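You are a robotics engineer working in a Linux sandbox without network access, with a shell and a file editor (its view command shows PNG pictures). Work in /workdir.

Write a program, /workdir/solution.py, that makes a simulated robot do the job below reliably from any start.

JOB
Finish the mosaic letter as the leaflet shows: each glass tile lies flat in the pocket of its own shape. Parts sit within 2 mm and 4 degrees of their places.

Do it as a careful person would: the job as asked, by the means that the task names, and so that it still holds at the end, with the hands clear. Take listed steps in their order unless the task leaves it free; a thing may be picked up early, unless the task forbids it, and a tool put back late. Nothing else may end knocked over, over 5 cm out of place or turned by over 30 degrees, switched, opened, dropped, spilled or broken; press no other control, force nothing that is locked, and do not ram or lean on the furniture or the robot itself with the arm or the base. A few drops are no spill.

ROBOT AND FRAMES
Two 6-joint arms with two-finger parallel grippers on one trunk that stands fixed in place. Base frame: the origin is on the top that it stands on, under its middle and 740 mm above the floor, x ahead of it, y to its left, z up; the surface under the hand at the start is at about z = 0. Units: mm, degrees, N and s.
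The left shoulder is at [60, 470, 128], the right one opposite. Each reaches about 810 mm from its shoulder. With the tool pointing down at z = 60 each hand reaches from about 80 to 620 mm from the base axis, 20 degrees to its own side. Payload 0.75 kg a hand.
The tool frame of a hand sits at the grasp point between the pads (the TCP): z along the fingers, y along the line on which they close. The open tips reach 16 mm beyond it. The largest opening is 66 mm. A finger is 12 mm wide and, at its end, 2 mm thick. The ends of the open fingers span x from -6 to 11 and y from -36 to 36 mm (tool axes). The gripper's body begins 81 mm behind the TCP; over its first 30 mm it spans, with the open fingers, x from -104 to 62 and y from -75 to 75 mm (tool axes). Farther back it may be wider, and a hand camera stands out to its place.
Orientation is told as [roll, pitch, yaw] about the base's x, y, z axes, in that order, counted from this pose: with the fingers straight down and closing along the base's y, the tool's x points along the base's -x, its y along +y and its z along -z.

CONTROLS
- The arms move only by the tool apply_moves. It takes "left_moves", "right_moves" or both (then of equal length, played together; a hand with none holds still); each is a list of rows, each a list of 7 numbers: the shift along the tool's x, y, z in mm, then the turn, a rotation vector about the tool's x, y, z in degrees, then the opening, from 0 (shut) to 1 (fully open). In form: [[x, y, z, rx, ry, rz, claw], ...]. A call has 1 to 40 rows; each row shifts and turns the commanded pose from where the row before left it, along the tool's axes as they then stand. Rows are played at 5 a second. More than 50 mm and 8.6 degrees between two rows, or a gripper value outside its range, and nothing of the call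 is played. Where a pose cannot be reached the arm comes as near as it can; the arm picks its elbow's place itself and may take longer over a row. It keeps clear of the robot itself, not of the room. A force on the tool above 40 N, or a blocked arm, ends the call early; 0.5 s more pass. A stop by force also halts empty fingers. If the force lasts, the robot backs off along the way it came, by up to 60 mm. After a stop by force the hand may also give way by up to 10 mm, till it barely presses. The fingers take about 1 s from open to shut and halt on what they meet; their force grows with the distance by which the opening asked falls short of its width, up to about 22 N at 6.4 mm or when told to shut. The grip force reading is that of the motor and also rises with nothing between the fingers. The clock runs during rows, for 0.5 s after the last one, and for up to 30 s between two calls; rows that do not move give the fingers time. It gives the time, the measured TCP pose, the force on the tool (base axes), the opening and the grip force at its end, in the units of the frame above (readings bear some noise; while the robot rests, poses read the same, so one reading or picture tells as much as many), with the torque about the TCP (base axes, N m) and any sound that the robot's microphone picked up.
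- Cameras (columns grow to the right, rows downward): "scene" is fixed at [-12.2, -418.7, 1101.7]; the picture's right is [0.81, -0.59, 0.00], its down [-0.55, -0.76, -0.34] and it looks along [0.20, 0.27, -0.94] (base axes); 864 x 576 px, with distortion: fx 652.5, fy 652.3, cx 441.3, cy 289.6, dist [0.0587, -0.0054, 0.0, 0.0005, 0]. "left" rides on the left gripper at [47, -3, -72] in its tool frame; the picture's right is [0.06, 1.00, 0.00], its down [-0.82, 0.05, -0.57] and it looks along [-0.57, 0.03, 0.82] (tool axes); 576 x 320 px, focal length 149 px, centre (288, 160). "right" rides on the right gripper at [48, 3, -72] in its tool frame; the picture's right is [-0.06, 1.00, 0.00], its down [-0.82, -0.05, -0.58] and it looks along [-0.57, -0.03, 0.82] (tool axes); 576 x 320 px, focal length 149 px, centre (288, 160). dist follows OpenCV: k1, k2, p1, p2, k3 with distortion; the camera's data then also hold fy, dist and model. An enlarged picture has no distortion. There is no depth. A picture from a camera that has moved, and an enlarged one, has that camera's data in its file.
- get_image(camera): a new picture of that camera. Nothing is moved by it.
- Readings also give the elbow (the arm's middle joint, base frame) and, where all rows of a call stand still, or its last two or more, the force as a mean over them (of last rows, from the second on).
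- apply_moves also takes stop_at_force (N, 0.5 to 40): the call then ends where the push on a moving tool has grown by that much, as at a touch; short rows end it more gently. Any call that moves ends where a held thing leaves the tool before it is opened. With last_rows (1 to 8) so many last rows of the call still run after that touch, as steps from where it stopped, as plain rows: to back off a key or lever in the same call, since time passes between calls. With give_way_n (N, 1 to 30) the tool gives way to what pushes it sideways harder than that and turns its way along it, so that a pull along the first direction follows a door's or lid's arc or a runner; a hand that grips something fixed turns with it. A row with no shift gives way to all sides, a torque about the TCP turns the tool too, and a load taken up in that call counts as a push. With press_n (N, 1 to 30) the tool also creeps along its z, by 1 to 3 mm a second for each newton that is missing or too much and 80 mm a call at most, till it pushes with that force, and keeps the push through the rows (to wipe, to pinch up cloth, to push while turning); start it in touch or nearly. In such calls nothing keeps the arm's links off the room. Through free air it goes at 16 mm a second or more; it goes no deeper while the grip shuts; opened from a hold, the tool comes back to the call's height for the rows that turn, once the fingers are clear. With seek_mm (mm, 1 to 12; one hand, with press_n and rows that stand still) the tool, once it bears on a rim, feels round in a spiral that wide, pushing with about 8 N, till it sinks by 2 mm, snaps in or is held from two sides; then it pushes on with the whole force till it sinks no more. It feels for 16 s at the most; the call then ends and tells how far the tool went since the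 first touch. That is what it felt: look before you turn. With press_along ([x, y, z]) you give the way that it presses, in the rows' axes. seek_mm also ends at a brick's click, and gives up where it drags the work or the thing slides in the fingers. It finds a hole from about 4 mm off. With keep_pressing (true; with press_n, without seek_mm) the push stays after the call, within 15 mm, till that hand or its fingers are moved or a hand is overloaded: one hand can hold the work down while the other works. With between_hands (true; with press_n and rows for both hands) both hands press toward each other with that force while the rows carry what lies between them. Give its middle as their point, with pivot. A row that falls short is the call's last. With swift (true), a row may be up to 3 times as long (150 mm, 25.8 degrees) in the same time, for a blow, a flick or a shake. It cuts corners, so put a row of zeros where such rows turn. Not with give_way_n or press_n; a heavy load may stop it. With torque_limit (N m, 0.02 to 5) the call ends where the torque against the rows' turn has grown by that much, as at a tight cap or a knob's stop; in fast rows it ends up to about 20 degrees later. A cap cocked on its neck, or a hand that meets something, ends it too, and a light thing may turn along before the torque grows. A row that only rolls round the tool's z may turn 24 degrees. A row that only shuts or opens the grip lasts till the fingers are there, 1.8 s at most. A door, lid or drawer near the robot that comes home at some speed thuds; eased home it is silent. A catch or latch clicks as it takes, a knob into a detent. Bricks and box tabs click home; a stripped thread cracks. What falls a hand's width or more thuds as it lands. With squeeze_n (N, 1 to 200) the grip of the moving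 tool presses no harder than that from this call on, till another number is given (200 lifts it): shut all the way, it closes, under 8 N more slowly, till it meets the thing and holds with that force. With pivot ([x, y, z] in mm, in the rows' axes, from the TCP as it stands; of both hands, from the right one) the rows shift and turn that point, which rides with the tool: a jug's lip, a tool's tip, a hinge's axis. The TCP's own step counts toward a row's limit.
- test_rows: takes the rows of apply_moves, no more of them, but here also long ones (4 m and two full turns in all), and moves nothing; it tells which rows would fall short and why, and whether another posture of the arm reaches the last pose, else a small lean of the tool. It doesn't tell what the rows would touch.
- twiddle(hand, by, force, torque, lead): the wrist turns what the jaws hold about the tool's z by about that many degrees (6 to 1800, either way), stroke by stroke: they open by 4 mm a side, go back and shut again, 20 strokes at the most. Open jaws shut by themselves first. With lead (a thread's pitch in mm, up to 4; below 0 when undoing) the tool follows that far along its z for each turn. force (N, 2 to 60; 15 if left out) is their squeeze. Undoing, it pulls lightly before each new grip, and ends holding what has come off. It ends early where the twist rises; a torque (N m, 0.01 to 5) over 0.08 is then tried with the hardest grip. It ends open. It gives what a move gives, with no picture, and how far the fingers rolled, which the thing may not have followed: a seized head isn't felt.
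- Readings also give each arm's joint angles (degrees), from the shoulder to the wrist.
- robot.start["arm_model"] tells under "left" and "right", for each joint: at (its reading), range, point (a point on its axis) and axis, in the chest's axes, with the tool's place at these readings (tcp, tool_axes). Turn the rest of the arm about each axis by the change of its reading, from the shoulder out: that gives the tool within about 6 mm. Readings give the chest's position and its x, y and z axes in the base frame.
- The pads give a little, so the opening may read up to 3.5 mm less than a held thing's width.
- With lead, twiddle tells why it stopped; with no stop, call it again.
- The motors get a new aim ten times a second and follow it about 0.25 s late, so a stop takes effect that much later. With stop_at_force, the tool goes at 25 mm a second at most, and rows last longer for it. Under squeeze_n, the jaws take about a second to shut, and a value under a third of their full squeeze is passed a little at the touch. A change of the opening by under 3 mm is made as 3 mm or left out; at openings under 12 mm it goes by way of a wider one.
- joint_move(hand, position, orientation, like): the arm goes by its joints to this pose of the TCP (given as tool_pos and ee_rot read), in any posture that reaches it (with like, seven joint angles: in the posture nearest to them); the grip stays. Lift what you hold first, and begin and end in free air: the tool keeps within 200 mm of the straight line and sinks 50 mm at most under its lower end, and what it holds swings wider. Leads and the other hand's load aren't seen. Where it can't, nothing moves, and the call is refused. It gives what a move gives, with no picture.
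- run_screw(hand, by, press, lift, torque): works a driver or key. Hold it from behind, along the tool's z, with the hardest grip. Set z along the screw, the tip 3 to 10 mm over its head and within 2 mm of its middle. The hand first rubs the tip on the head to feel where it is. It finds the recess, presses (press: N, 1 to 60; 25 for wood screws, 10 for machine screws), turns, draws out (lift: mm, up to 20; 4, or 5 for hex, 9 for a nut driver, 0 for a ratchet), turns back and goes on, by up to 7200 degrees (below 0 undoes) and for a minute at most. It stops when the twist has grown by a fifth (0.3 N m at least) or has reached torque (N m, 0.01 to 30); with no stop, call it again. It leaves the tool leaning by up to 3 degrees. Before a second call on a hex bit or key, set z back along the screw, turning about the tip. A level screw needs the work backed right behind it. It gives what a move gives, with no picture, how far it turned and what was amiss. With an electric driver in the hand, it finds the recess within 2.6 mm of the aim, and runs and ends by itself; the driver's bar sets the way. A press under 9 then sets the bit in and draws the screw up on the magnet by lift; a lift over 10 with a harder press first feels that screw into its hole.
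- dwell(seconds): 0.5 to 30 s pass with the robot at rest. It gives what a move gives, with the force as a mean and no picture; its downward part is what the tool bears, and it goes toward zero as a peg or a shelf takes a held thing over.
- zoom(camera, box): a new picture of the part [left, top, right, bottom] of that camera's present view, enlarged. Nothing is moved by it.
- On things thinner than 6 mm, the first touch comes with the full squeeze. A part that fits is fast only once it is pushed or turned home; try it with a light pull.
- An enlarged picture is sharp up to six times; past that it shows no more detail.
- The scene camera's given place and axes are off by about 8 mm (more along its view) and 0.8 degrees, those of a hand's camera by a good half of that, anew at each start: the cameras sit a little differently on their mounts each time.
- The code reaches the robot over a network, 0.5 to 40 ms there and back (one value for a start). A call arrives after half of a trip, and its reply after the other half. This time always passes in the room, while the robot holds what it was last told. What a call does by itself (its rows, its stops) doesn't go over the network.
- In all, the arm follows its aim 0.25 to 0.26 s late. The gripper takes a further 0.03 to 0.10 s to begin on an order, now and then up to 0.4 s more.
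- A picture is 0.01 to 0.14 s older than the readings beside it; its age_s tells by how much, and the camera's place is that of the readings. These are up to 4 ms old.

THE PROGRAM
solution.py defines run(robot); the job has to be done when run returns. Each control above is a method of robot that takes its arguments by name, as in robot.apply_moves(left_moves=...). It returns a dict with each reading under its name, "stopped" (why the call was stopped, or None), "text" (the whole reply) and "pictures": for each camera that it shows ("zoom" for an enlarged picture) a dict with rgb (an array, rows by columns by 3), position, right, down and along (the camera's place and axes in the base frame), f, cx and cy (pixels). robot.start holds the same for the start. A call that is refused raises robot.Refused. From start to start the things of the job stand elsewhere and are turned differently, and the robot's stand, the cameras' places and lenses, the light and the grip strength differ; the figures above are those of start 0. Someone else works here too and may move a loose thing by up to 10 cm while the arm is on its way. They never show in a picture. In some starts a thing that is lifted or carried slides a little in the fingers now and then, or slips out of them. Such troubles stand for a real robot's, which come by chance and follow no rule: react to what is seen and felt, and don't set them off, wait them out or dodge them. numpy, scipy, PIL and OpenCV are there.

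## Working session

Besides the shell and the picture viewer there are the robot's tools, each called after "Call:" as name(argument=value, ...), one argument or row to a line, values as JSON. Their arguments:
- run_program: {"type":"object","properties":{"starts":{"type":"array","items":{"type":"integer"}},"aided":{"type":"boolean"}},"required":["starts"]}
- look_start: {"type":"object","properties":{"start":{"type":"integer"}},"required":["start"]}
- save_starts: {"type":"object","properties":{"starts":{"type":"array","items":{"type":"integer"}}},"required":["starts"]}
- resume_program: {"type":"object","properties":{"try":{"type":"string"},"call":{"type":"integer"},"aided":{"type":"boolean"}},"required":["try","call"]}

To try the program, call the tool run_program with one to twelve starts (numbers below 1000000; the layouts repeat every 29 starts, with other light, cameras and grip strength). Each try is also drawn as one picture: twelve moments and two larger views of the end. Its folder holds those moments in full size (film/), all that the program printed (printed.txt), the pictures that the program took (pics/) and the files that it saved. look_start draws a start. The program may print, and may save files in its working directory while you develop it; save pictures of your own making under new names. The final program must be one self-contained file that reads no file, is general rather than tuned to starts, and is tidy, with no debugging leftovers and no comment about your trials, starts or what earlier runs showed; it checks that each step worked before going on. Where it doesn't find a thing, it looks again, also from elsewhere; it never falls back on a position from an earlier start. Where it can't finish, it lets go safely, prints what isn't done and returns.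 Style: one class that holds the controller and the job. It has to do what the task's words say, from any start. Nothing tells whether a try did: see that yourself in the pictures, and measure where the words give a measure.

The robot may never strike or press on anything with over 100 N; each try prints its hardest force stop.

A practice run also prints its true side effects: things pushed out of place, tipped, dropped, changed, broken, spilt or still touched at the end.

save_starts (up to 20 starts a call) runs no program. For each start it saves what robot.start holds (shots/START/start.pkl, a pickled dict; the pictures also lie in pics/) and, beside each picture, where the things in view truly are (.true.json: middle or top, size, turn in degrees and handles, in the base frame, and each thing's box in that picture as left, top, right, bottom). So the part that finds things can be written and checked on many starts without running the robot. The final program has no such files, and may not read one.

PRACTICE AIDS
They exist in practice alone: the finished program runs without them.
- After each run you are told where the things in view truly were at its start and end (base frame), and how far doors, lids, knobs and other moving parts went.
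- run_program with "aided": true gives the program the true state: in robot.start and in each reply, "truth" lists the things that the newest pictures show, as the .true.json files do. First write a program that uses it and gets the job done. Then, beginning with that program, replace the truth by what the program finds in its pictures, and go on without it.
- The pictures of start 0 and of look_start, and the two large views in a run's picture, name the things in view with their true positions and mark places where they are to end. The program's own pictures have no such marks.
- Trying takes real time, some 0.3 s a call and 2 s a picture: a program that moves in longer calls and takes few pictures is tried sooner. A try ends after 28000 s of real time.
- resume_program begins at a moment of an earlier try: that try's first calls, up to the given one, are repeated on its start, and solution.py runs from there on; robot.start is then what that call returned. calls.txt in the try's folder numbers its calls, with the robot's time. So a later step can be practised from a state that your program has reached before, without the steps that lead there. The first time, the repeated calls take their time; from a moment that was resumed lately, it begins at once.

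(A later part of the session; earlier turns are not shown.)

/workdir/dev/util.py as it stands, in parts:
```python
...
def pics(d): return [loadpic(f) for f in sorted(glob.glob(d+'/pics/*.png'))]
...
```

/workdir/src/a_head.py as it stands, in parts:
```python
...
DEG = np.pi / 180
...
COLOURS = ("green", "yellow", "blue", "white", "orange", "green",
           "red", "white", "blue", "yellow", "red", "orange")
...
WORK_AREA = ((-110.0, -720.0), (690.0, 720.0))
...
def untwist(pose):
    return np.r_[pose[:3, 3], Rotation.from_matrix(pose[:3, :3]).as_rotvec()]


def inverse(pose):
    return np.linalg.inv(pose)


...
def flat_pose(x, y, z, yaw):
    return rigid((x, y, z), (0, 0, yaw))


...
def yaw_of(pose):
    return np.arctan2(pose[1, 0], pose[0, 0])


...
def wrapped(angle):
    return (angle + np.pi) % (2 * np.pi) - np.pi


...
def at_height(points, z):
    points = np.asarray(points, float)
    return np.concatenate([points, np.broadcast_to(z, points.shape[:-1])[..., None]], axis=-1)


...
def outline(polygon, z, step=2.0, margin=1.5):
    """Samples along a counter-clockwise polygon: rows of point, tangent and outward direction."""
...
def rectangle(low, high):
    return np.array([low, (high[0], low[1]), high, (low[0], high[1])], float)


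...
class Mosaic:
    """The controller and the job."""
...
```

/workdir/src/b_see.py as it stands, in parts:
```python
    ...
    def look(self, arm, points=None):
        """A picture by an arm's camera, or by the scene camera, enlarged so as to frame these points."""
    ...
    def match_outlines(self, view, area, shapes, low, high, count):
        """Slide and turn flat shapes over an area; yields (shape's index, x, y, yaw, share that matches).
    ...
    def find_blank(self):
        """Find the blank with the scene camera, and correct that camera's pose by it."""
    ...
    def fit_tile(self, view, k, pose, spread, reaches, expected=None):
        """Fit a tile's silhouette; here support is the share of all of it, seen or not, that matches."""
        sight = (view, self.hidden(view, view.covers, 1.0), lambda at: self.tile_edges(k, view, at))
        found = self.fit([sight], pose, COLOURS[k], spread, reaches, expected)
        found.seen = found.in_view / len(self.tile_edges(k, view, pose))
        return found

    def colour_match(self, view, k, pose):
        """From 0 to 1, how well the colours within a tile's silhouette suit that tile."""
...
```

```bash
cd /workdir && cat dev/f1.py; echo ------; cat dev/c1.py; echo -----; cat dev/util.py; echo ----; cat dev/sheet.py; python3 -c "
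import pickle
s=pickle.load(open('shots/1/start.pkl','rb'))
print(s.keys())
print(s['arm_model'])
"; cat shots/1/pics/*scene.true.json 2>/dev/null | head -50; ls shots/1 shots/1/pics
```

```text
from fit import *
from kin import rot
from scipy.optimize import least_squares
def lines(o,g):
    """silhouette segments of both fingers; g: dx_near, dy_near, dx_far, thick, x0,x1"""
    S=[]
    for sg in(1,-1):
        y=o/2+g[6]
        a=np.array([g[4],sg*(y+g[3]),16]); b=np.array([g[4],sg*y,16]); c=np.array([-g[4],sg*y,16])
        S+=[(a+np.array([g[0],sg*g[1],-1])*22,a),(b,c),(c,c+np.array([-g[2],sg*g[5],-1])*22)]
    return S
def pts(o,g):
    P=[];D=[]
    for k,(a,b) in enumerate(lines(o,g)):
        s=np.linspace(.1,.9,12)[:,None]; P.append(a+s*(b-a)); D.append(np.tile((b-a)/np.linalg.norm(b-a),(12,1)))
    return np.vstack(P),np.vstack(D)
G=[]
for d in('../runs/008_start12','../runs/008_start3'):
    L=[l for l in pickle.load(open(d+'/log.pkl','rb')) if 'pic' in l]; F=pics(d)[3:]
    for h in('left','right'):
        g=[]
        for l,p in zip(L,F):
            if l['tag']=='finger' and l['cam']==h:
                p['o']=l[h+'_opening']; p['img']=np.log(p['rgb'].astype(np.float32).mean(2)+15); g.append(p)
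                M=np.linalg.inv(camT(p))@T_of(rot(l[h+'_ee_rot']),l[h+'_tool_pos'])
        G.append([g,M])
g=np.array([.2,.45,.2,1.3,5.,.08,0])
def frame(p,M,P,D,sgn):
    uv=pr(p,ap(M,P)); t=pr(p,ap(M,P+D))-uv; t/=np.linalg.norm(t,axis=1,keepdims=True); return uv,np.c_[t[:,1],-t[:,0]]*sgn[:,None],t
sgn=np.repeat([-1,1],36)
X=[]
for ps,M in G:
    grid=np.stack(np.meshgrid(*[np.arange(-10,10.1,.7)]*3),-1).reshape(-1,3); sc=0
    for p in ps:
        P,D=pts(p['o'],g); uv,n,t=frame(p,M,P,D,sgn); U=pr(p,ap(M,P)+(grid@M[:3,:3].T)[:,None])
        sc=sc+np.clip(np.nan_to_num(samp(p['img'],U+5*n)-samp(p['img'],U-5*n)),-.6,.6).mean(1)
    X.append(np.r_[grid[sc.argmax()],0,0,0]); print(X[-1].round(1),sc.max()/3,[p['o'] for p in ps])
X=np.array(X)
for reach in(12,8,5,3,2):
    obs=[]
    for i,(ps,M) in enumerate(G):
        for p in ps:
            P,D=pts(p['o'],g); uv,n,t=frame(p,M@twist(X[i]),P,D,sgn); s,pf=profiles(np.exp(p['img']),uv,n,t,reach+1)
            off,st,_=peak(s[1:-1],pf[:,2:]-pf[:,:-2]); ok=st>6; obs.append((i,p,ok,n,uv+n*off[:,None]))
    def res(x):
        XX=x[7:].reshape(-1,6)
        return np.concatenate([((pr(p,ap(G[i][1]@twist(XX[i]),pts(p['o'],x[:7])[0]))-m)*n).sum(1)[ok] for i,p,ok,n,m in obs]+[XX[:,3:].ravel()/.005,XX[:,:3].ravel()/4])
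    o=least_squares(res,np.r_[g,X.ravel()],loss='soft_l1',f_scale=.3); g=o.x[:7]; X=o.x[7:].reshape(-1,6)
    print(np.median(np.abs(o.fun)),np.percentile(np.abs(o.fun),90),g.round(3))
for x,(ps,M) in zip(X,G): print((np.linalg.inv(M@twist(x))[:3,3]-np.linalg.inv(M)[:3,3]).round(2),np.degrees(x[3:]).round(2),x[:3].round(2))
------
from fit import *
from kin import *
polys,ol=pickle.load(open('blank1.pkl','rb')); P,D=map(np.vstack,zip(*[edge_pts(q,0)[:2] for q in polys]))
src=open('f1.py').read(); ns={}; exec(src[:src.index('G=[]')],ns); exec(src[src.index('def frame'):src.index('X=[]')],ns)
g=np.array([.197,.454,.355,1.68,5.,.1,-.09])
def fingers(ps,M):
    pts,frame,sgn=ns['pts'],ns['frame'],ns['sgn']
    grid=np.stack(np.meshgrid(*[np.arange(-11,11.1,.8)]*3),-1).reshape(-1,3); sc=0
    for p in ps:
        p['g']=p['rgb'].astype(np.float32).mean(2); L=np.log(p['g']+15)
        P,D=pts(p['o'],g); uv,n,t=frame(p,M,P,D,sgn); U=pr(p,ap(M,P)+(grid@M[:3,:3].T)[:,None])
        sc=sc+np.clip(np.nan_to_num(samp(L,U+4*n)-samp(L,U-4*n)),-.6,.6).mean(1)
    X=np.r_[grid[sc.argmax()],0,0,0]
    for reach in(8,5,3,2):
        J=[];R=[]
        for p in ps:
            P,D=pts(p['o'],g); uv,n,t=frame(p,M@twist(X),P,D,sgn); s,pf=profiles(p['g'],uv,n,t,reach+1)
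            off,st,_=peak(s[1:-1],pf[:,2:]-pf[:,:-2]); ok=st>6; J.append(jac(p,M@twist(X),P,n)[ok]);R.append(off[ok])
        J=np.vstack(J);R=np.concatenate(R);x=np.zeros(6);Pr=np.diag([1/16]*3+[1/.005**2]*3)
        for it in range(5):
            w=1/(1+((R-J@x)/(reach/(2+2*it)))**2); x=np.linalg.solve(J.T@(J*w[:,None])+Pr,J.T@(w*R)-Pr@X)
        X=X+x
    return M@twist(X),X
B=T_of(np.eye(3),[302,-10,31]); out=[]
for s in(12,19,27):
    d=f'../runs/010_start{s}'; st=pickle.load(open(f'../shots/{s}/start.pkl','rb'))
    L=[l for l in pickle.load(open(d+'/log.pkl','rb')) if 'pic' in l]; F=pics(d)[3:]
    for h in('left','right'):
        K=Kin(st,h); ps=[]
        for l,p in zip(L,F):
            if l['tag']=='finger' and l['cam']==h: p['o']=l[h+'_opening']; ps.append(p); M0=np.linalg.inv(camT(p))@K.fk(K.joints(l))
        Mt,X=fingers(ps,M0); print(s,h,X[:3].round(1),np.degrees(X[3:]).round(2)); dq=np.zeros(6); rows=[]
        for l,p in list(zip(L,F))[::-1]:
            if l['tag']=='cal' and l['cam']==h:
                p['img']=p['rgb'].astype(np.float32); q=K.ik(camT(p)@M0,K.joints(l))
                M=Mt@np.linalg.inv(K.fk(q+dq))@B
                M,sc=cem(p,M,polys,sig=(5,5,5,.04,.04,.04) if not rows else (2,2,2,.015,.015,.015),N=1500); M,*r=rim_fit([p],M,P,D,(4,3,2,2))
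                Tt=B@np.linalg.inv(M)@Mt; e=K.ik(Tt,q)-q
                if r[0]>.75*r[1] and r[0]>200: dq=e; rows.append((q,Tt,r[0],np.linalg.norm(M[:3,3])))
                if s!=27: print('  ',np.degrees(q).round(0),np.degrees(e).round(2),r[0],r[1])
        out.append((s,h,rows))
pickle.dump(out,open('cal.pkl','wb'))
-----
import json,glob,cv2,numpy as np,pickle,os
from scipy.spatial.transform import Rotation as Rot
def loadpic(f):
    p=json.load(open(f[:-4]+'.json'))
    p={k:(np.array(v) if isinstance(v,list) else v) for k,v in p.items()}
    p['rgb']=cv2.imread(f)[...,::-1].copy(); p['file']=f
    return p
def pics(d): return [loadpic(f) for f in sorted(glob.glob(d+'/pics/*.png'))]
def pic(d,n): return loadpic(glob.glob(f'{d}/pics/{n:03d}_*.png')[0])
def proj(p,P):
    d=np.array(P,float)-p['position']; z=d@p['along']
    return np.stack([p['cx']+p['f']*(d@p['right'])/z, p['cy']+p['f']*(d@p['down'])/z],-1)
def save(name,rgb): cv2.imwrite('/workdir/dev/view/'+name+'.png',np.clip(rgb,0,255).astype(np.uint8)[...,::-1])
----
import sys,cv2,numpy as np,glob,os
def sheet(files,out,cols=3,w=576):
    ims=[]
    for f in files:
        im=cv2.imread(f) if isinstance(f,str) else f
        im=cv2.resize(im,(w,int(im.shape[0]*w/im.shape[1])),interpolation=cv2.INTER_AREA if im.shape[1]>w else cv2.INTER_CUBIC)
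        if isinstance(f,str): cv2.putText(im,os.path.basename(f)[:-4],(4,16),0,0.5,(0,255,255),1)
        ims.append(im)
    H=max(i.shape[0] for i in ims)
    ims=[np.pad(i,((0,H-i.shape[0]),(0,0),(0,0))) for i in ims]
    while len(ims)%cols: ims.append(ims[0]*0)
    cv2.imwrite(out,np.vstack([np.hstack(ims[i:i+cols]) for i in range(0,len(ims),cols)]))
if __name__=='__main__':
    d=sys.argv[1]; cols=int(sys.argv[2]); w=int(sys.argv[3])
    sheet([glob.glob(f'{d}/pics/{int(n):03d}_*.png')[0] for n in sys.argv[4:]],'dev/view/s.png',cols,w)
dict_keys(['stopped', 'text', 'time', 'left_tool_pos', 'left_ee_rot', 'left_ft_force', 'left_ft_torque', 'left_opening', 'left_gripper_force', 'left_joint angles', 'left_elbow', 'right_tool_pos', 'right_ee_rot', 'right_ft_force', 'right_ft_torque', 'right_opening', 'right_gripper_force', 'right_joint angles', 'right_elbow', 'chest position', 'chest axes', 'pictures', 'arm_model'])
{'left': {'at': [49.08, -0.82, 0.0, 79.58, 0.01, 101.86, 48.98], 'range': [[-175.0, 175.0], [-104.0, 70.0], [0.0, 0.0], [2.0, 178.0], [-175.0, 175.0], [-105.0, 126.0], [-175.0, 175.0]], 'point': [[60.0, 470.0, -48.0], [60.0, 470.0, 0.0], [60.0, 470.0, 0.0], [96.2, 428.3, 300.9], [224.7, 280.0, 339.8], [288.9, 205.9, 359.3], [288.2, 206.7, 254.6]], 'axis': [[0.0, 0.0, -1.0], [0.7557, 0.655, 0.0], [0.0, 0.0, 0.0], [0.7557, 0.655, 0.0], [-0.6424, 0.7412, -0.1949], [0.7557, 0.6549, -0.0001], [0.0072, -0.0081, 0.9999]], 'slides': [False, False, False, False, False, False, False], 'tcp': [287.5, 207.5, 159.6], 'tool_axes': [[-1.0, 0.001, 0.0064], [0.0011, 1.0, 0.0081], [-0.0064, 0.0081, -0.9999]]}, 'right': {'at': [54.13, 28.89, 0.0, 50.36, 0.06, 101.61, 54.09], 'range': [[-175.0, 175.0], [-104.0, 70.0], [0.0, 0.0], [2.0, 178.0], [-175.0, 175.0], [-105.0, 126.0],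 [-175.0, 175.0]], 'point': [[60.0, -470.0, -48.0], [60.0, -470.0, 0.0], [60.0, -470.0, 0.0], [175.5, -310.3, 233.9], [290.6, -151.1, 271.3], [348.2, -71.5, 289.9], [347.2, -72.7, 185.2]], 'axis': [[0.0, 0.0, 1.0], [-0.8104, 0.5859, 0.0], [0.0, 0.0, 0.0], [-0.8104, 0.5859, 0.0], [0.5756, 0.7961, 0.1866], [-0.8105, 0.5858, 0.001], [-0.0095, -0.0115, -0.9999]], 'slides': [False, False, False, False, False, False, False], 'tcp': [346.3, -73.8, 90.2], 'tool_axes': [[-1.0, -0.0001, 0.0087], [-0.0002, 0.9999, -0.0115], [-0.0087, -0.0115, -0.9999]]}}
{"time_s": 0.0, "things": [{"name": "glass tile", "centre": [90.0, 119.0, 7.0], "size": [41.0, 46.0, 13.0], "yaw": -152.0, "tilt": 0, "foot_top_z": [0.0, 13.0], "box": [339, 320, 362, 341]}, {"name": "glass tile", "centre": [354.0, 352.0, 7.0], "size": [41.0, 43.0, 13.0], "yaw": 55.0, "tilt": 0, "foot_top_z": [0.0, 13.0], "box": [374, 229, 394, 243]}, {"name": "glass tile", "centre": [118.0, -300.0, 7.0], "size": [41.0, 32.0, 13.0], "yaw": -93.0, "tilt": 0, "foot_top_z": [0.0, 13.0], "box": [496, 435, 523, 460]}, {"name": "glass tile", "centre": [432.0, 430.0, 7.0], "size": [48.0, 51.0, 13.0], "yaw": 102.0, "tilt": 0, "foot_top_z": [0.0, 13.0], "box": [379, 206, 398, 220]}, {"name": "glass tile", "centre": [316.0, -268.0, 7.0], "size": [52.0, 39.0, 13.0], "yaw": -134.0, "tilt": 0, "foot_top_z": [0.0, 13.0], "box": [587, 377, 591, 393]}, {"name": "glass tile", "centre": [225.0, 217.0, 7.0], "size": [40.0, 44.0, 13.0], "yaw": -159.0, "tilt": 0, "foot_top_z": [0.0, 13.0], "box": [362, 275, 381, 292]}, {"name": "glass tile", "centre": [315.0, -426.0, 7.0], "size": [38.0, 42.0, 13.0], "yaw": -15.0, "tilt": 0, "foot_top_z": [0.0, 13.0], "box": [644, 420, 670, 448]}, {"name": "glass tile", "centre": [-2.0, -103.0, 7.0], "size": [55.0, 54.0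, 13.0], "yaw": -4.0, "tilt": 0, "foot_top_z": [0.0, 13.0], "box": [359, 405, 389, 434]}, {"name": "glass tile", "centre": [313.0, 180.0, 7.0], "size": [56.0, 60.0, 13.0], "yaw": -176.0, "tilt": 0, "foot_top_z": [0.0, 13.0], "box": [406, 266, 426, 288]}, {"name": "glass tile", "centre": [323.0, 278.0, 7.0], "size": [41.0, 41.0, 13.0], "yaw": -130.0, "tilt": 0, "foot_top_z": [0.0, 13.0], "box": [384, 247, 402, 262]}, {"name": "glass tile", "centre": [153.0, 353.0, 7.0], "size": [41.0, 41.0, 13.0], "yaw": 40.0, "tilt": 0, "foot_top_z": [0.0, 13.0], "box": [303, 260, 317, 277]}, {"name": "leaflet", "centre": [499.0, 2.0, 133.0], "size": [420.0, 193.0, 265.0], "yaw": -97.0, "tilt": 0, "foot_top_z": [0.0, 265.0], "box": [445, 126, 651, 343]}, {"name": "mosaic letter blank", "centre": [252.0, -10.0, 16.0], "size": [222.0, 216.0, 31.0], "yaw": -90.0, "tilt": 0, "foot_top_z": [0.0, 31.0], "box": [398, 273, 535, 365]}]}shots/1:
pics
start.pkl

shots/1/pics:
000_left.json
000_left.png
000_left.true.json
000_right.json
000_right.png
000_right.true.json
000_scene.json
000_scene.png
000_scene.true.json
```

View /workdir/start0/pics/000_scene.png

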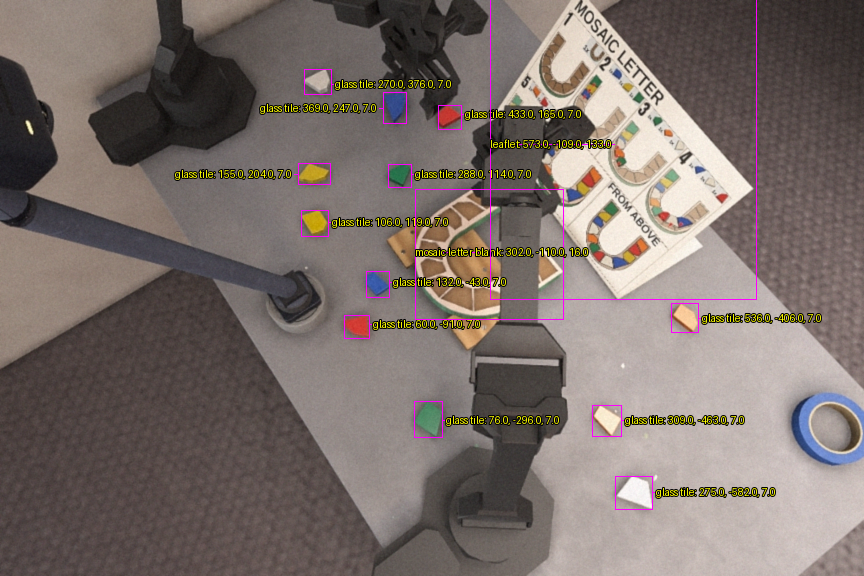

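```bash
cd /workdir && ls runs/011_start10/pics | grep png; python3 dev/sheet.py runs/011_start10 3 560 3 5 6 7 8 9 10 11 ; python3 - <<'E'
import json,glob
for s in (10,):
    t=json.load(open(f'shots/{s}/pics/000_scene.true.json'))
    print([(x['name'][:5],x['centre'][:2]) for x in t['things']])
    print(open(f'shots/{s}/pics/000_scene.json').read())
E
```

```text
000_left.png
000_right.png
000_scene.png
003_zoom.png
004_zoom.png
006_zoom.png
007_zoom.png
008_zoom.png
009_zoom.png
010_zoom.png
011_zoom.png
012_zoom.png
[('glass', [158.0, -175.0]), ('glass', [287.0, 351.0]), ('glass', [396.0, -117.0]), ('glass', [389.0, 523.0]), ('glass', [362.0, -256.0]), ('glass', [136.0, 90.0]), ('glass', [155.0, -317.0]), ('glass', [466.0, -218.0]), ('glass', [61.0, 305.0]), ('glass', [202.0, 278.0]), ('glass', [517.0, 432.0]), ('glass', [276.0, -184.0]), ('mosai', [302.0, 90.0]), ('leafl', [577.0, 80.0])]
{"position": [-1053.7, -1224.7, 1436.0], "right": [0.6996, -0.7145, 0.0], "down": [-0.4103, -0.4017, -0.8187], "along": [0.585, 0.5728, -0.5742], "f": 769.6, "cx": 441.3, "cy": 289.6, "fy": 769.3, "dist": [0.0587, -0.0054, 0.0, 0.0005, 0], "model": "radial", "age_s": 0.038}Traceback (most recent call last):
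  File "/workdir/dev/sheet.py", line 15, in <module>
    sheet([glob.glob(f'{d}/pics/{int(n):03d}_*.png')[0] for n in sys.argv[4:]],'dev/view/s.png',cols,w)
           ~~~~~~~~~~~~~~~~~~~~~~~~~~~~~~~~~~~~~~~~~^^^
IndexError: list index out of range
```

View /workdir/dev/view/s.png

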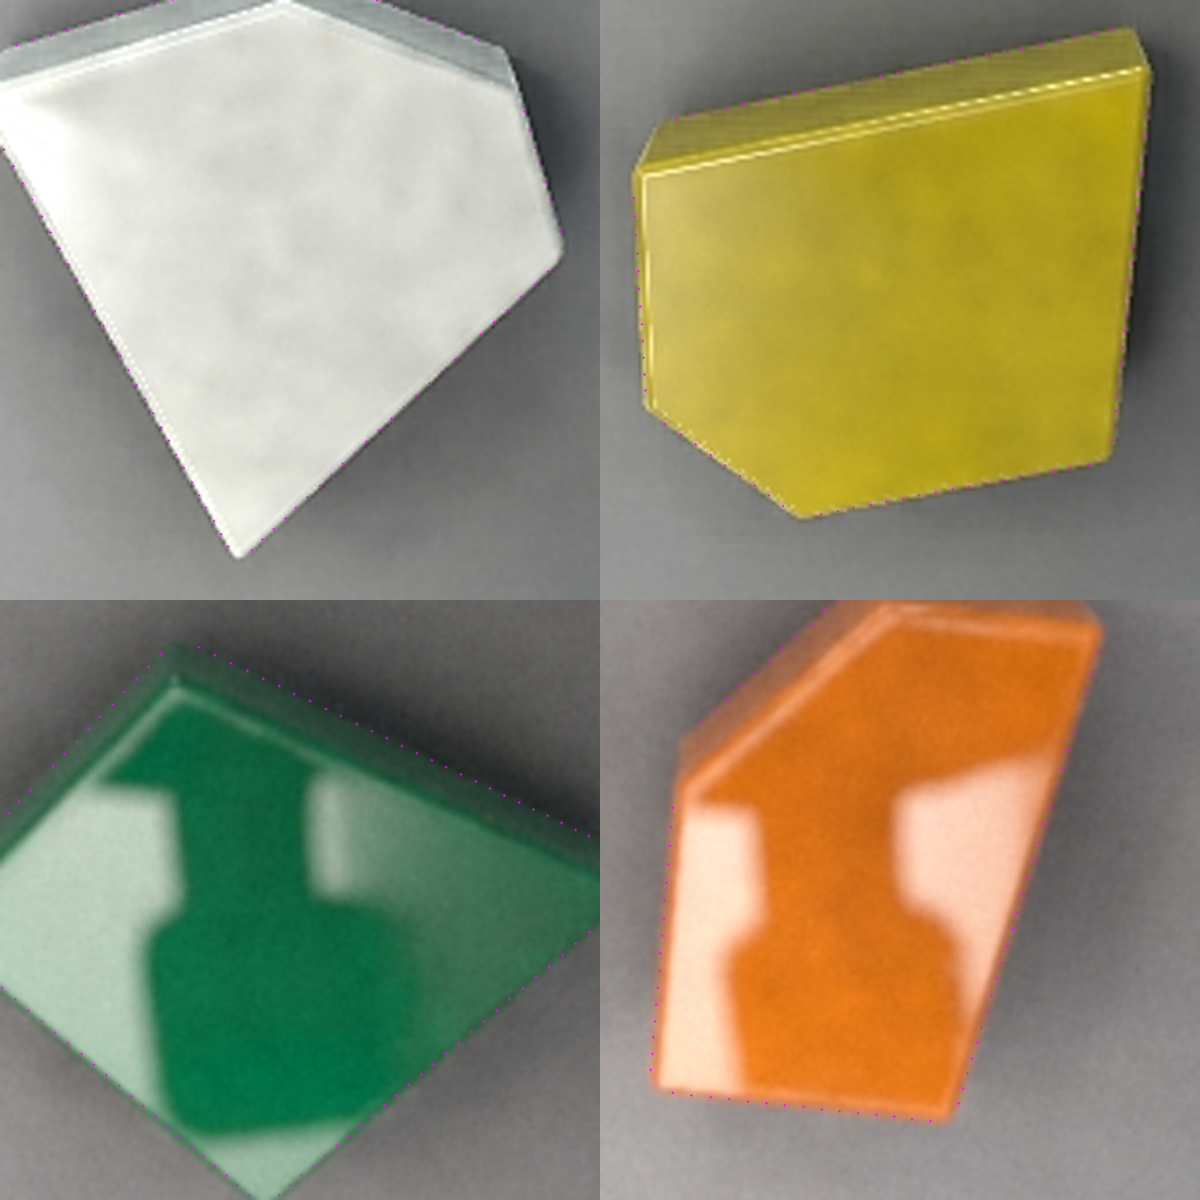

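```bash
cd /workdir && python3 dev/sheet.py runs/011_start10 3 500 3 4 7 8 9 10 11 12
```

```text
(no output)
```

View /workdir/dev/view/s.png

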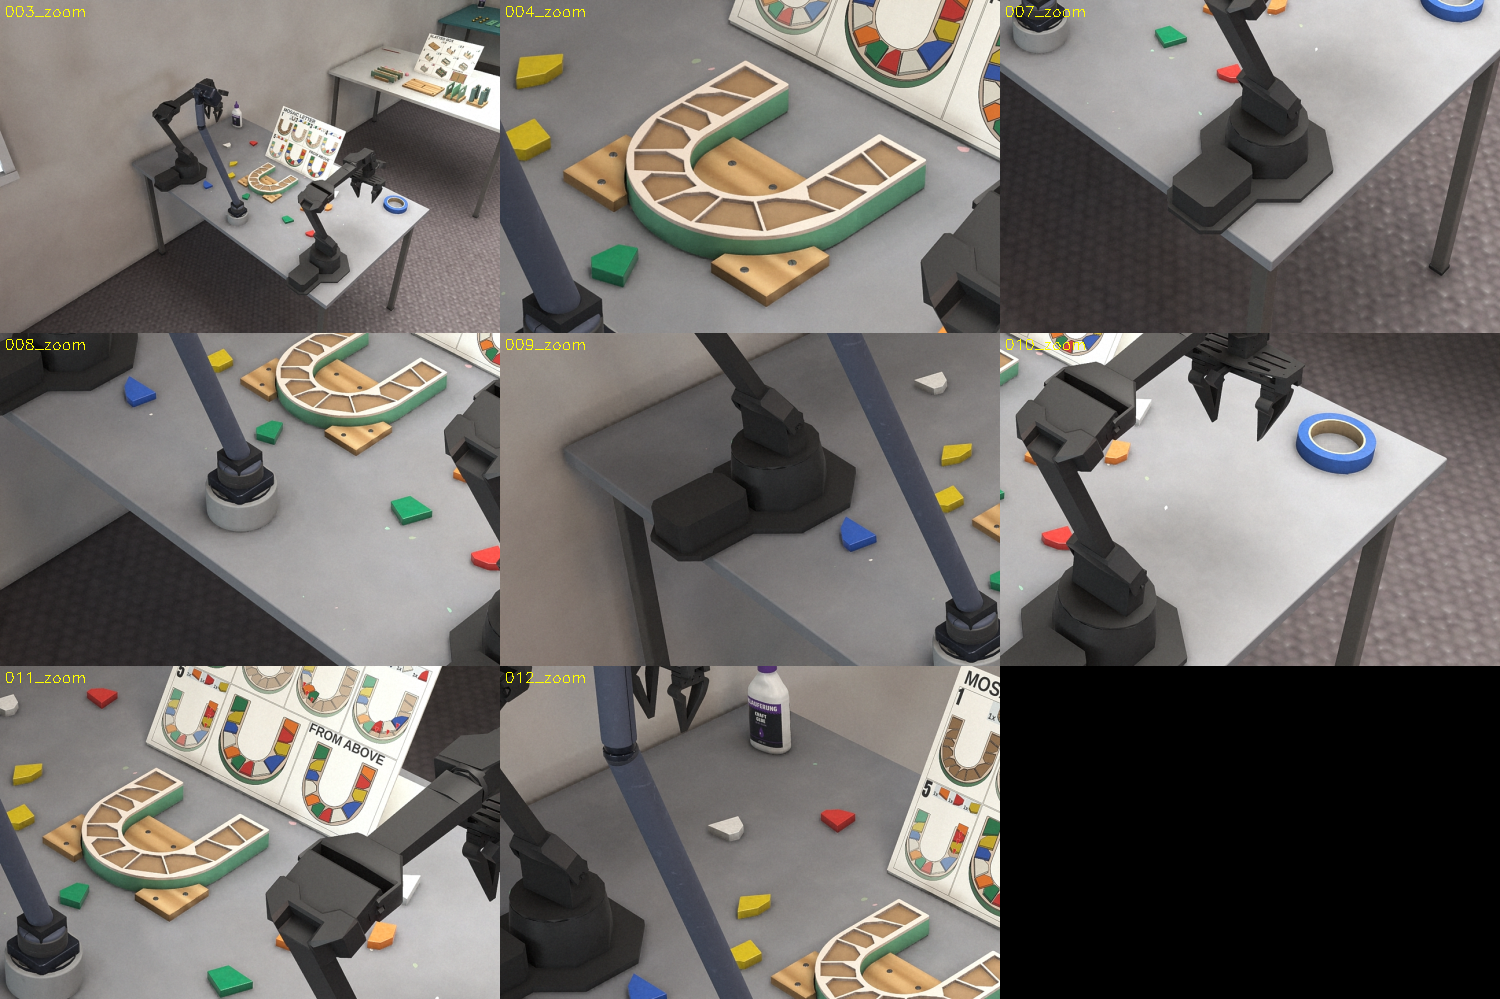

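```bash
cd /workdir/dev && cat > r1.py <<'E'
import sys; from util import *; from core import *
s=int(sys.argv[1])
class Fake:
    def __init__(self,s):
        self.start=pickle.load(open(f'../shots/{s}/start.pkl','rb')); self.p=pics(f'../runs/011_start{s}')[3:]
    def zoom(self,camera,box): return {'pictures':{'zoom':self.p.pop(0)}}
m=Mosaic(Fake(s)); m.find_blank(); m.robot.p=m.robot.p[-6:]
truth=json.load(open(f'../shots/{s}/pics/000_scene.true.json'))['things']
B=[t for t in truth if t['name'].startswith('mosaic')][0]
W=flat_pose(*B['centre'][:2],0,(B['yaw']+90)*DEG)@inverse(m.blank)
print(untwist(W).round(3))
T=[t for t in truth if t['name']=='glass tile']
(x0, y0), (x1, y1) = WORK_AREA
for xs, ys in itertools.product(itertools.pairwise(np.linspace(x0, x1, 3)),itertools.pairwise(np.linspace(y0, y1, 4))):
    area = ((xs[0] - 35, ys[0] - 35), (xs[1] + 35, ys[1] + 35)); view=m.look(None, at_height(rectangle(*area), 0))
    shapes = [outline(m.shapes[k], 0, 6.0, 3.0) for k in range(12)]
    for k,x,y,yaw,share in m.match_outlines(view,area,shapes,0,12,5):
        pose=flat_pose(x,y,0,yaw); w=W@pose
        if len(T)==12 and np.linalg.norm(w[:2,3]-T[k]['centre'][:2])<30:
            f=m.fit_tile(view,k,pose,(5,5,1,.003,.003,.2),(3,2,1.2,.8))
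            print(k,COLOURS[k],(w[:2,3]-T[k]['centre'][:2]).round(),'dyaw %.0f share %.2f col %.2f sup %.2f seen %.2f'%(wrapped(yaw_of(w)-(T[k]['yaw']+90)*DEG)/DEG,share,m.colour_match(view,k,pose),f.support,f.seen))
E
python3 r1.py 10
```

```text
[-4.0860e+01  4.1703e+01  0.0000e+00  0.0000e+00  0.0000e+00  2.3000e-02]
0 green [-3.  0.] dyaw 3 share 0.67 col 1.00 sup 0.68 seen 1.00
6 red [5. 2.] dyaw -2 share 0.77 col 1.00 sup 0.65 seen 1.00
0 green [-3.  0.] dyaw 3 share 0.93 col 1.00 sup 0.69 seen 1.00
5 green [3. 1.] dyaw -2 share 0.92 col 1.00 sup 0.57 seen 1.00
9 yellow [7. 1.] dyaw 80 share 0.73 col 1.00 sup 0.31 seen 1.00
8 blue [1. 4.] dyaw -2 share 0.91 col 1.00 sup 0.61 seen 1.00
8 blue [ 1. 18.] dyaw -2 share 0.59 col 1.00 sup 0.46 seen 1.00
9 yellow [7. 1.] dyaw 80 share 0.72 col 1.00 sup 0.40 seen 1.00
9 yellow [14. 15.] dyaw 66 share 0.53 col 1.00 sup 0.40 seen 1.00
4 orange [ 1. -2.] dyaw 3 share 0.90 col 1.00 sup 0.83 seen 1.00
4 orange [15.  2.] dyaw -173 share 0.71 col 1.00 sup 0.44 seen 1.00
1 yellow [2. 3.] dyaw 1 share 0.94 col 1.00 sup 0.61 seen 1.00
3 white [ 4. -0.] dyaw 1 share 0.81 col 1.00 sup 0.77 seen 1.00
10 red [ 2. -0.] dyaw -2 share 0.91 col 1.00 sup 0.60 seen 1.00
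```

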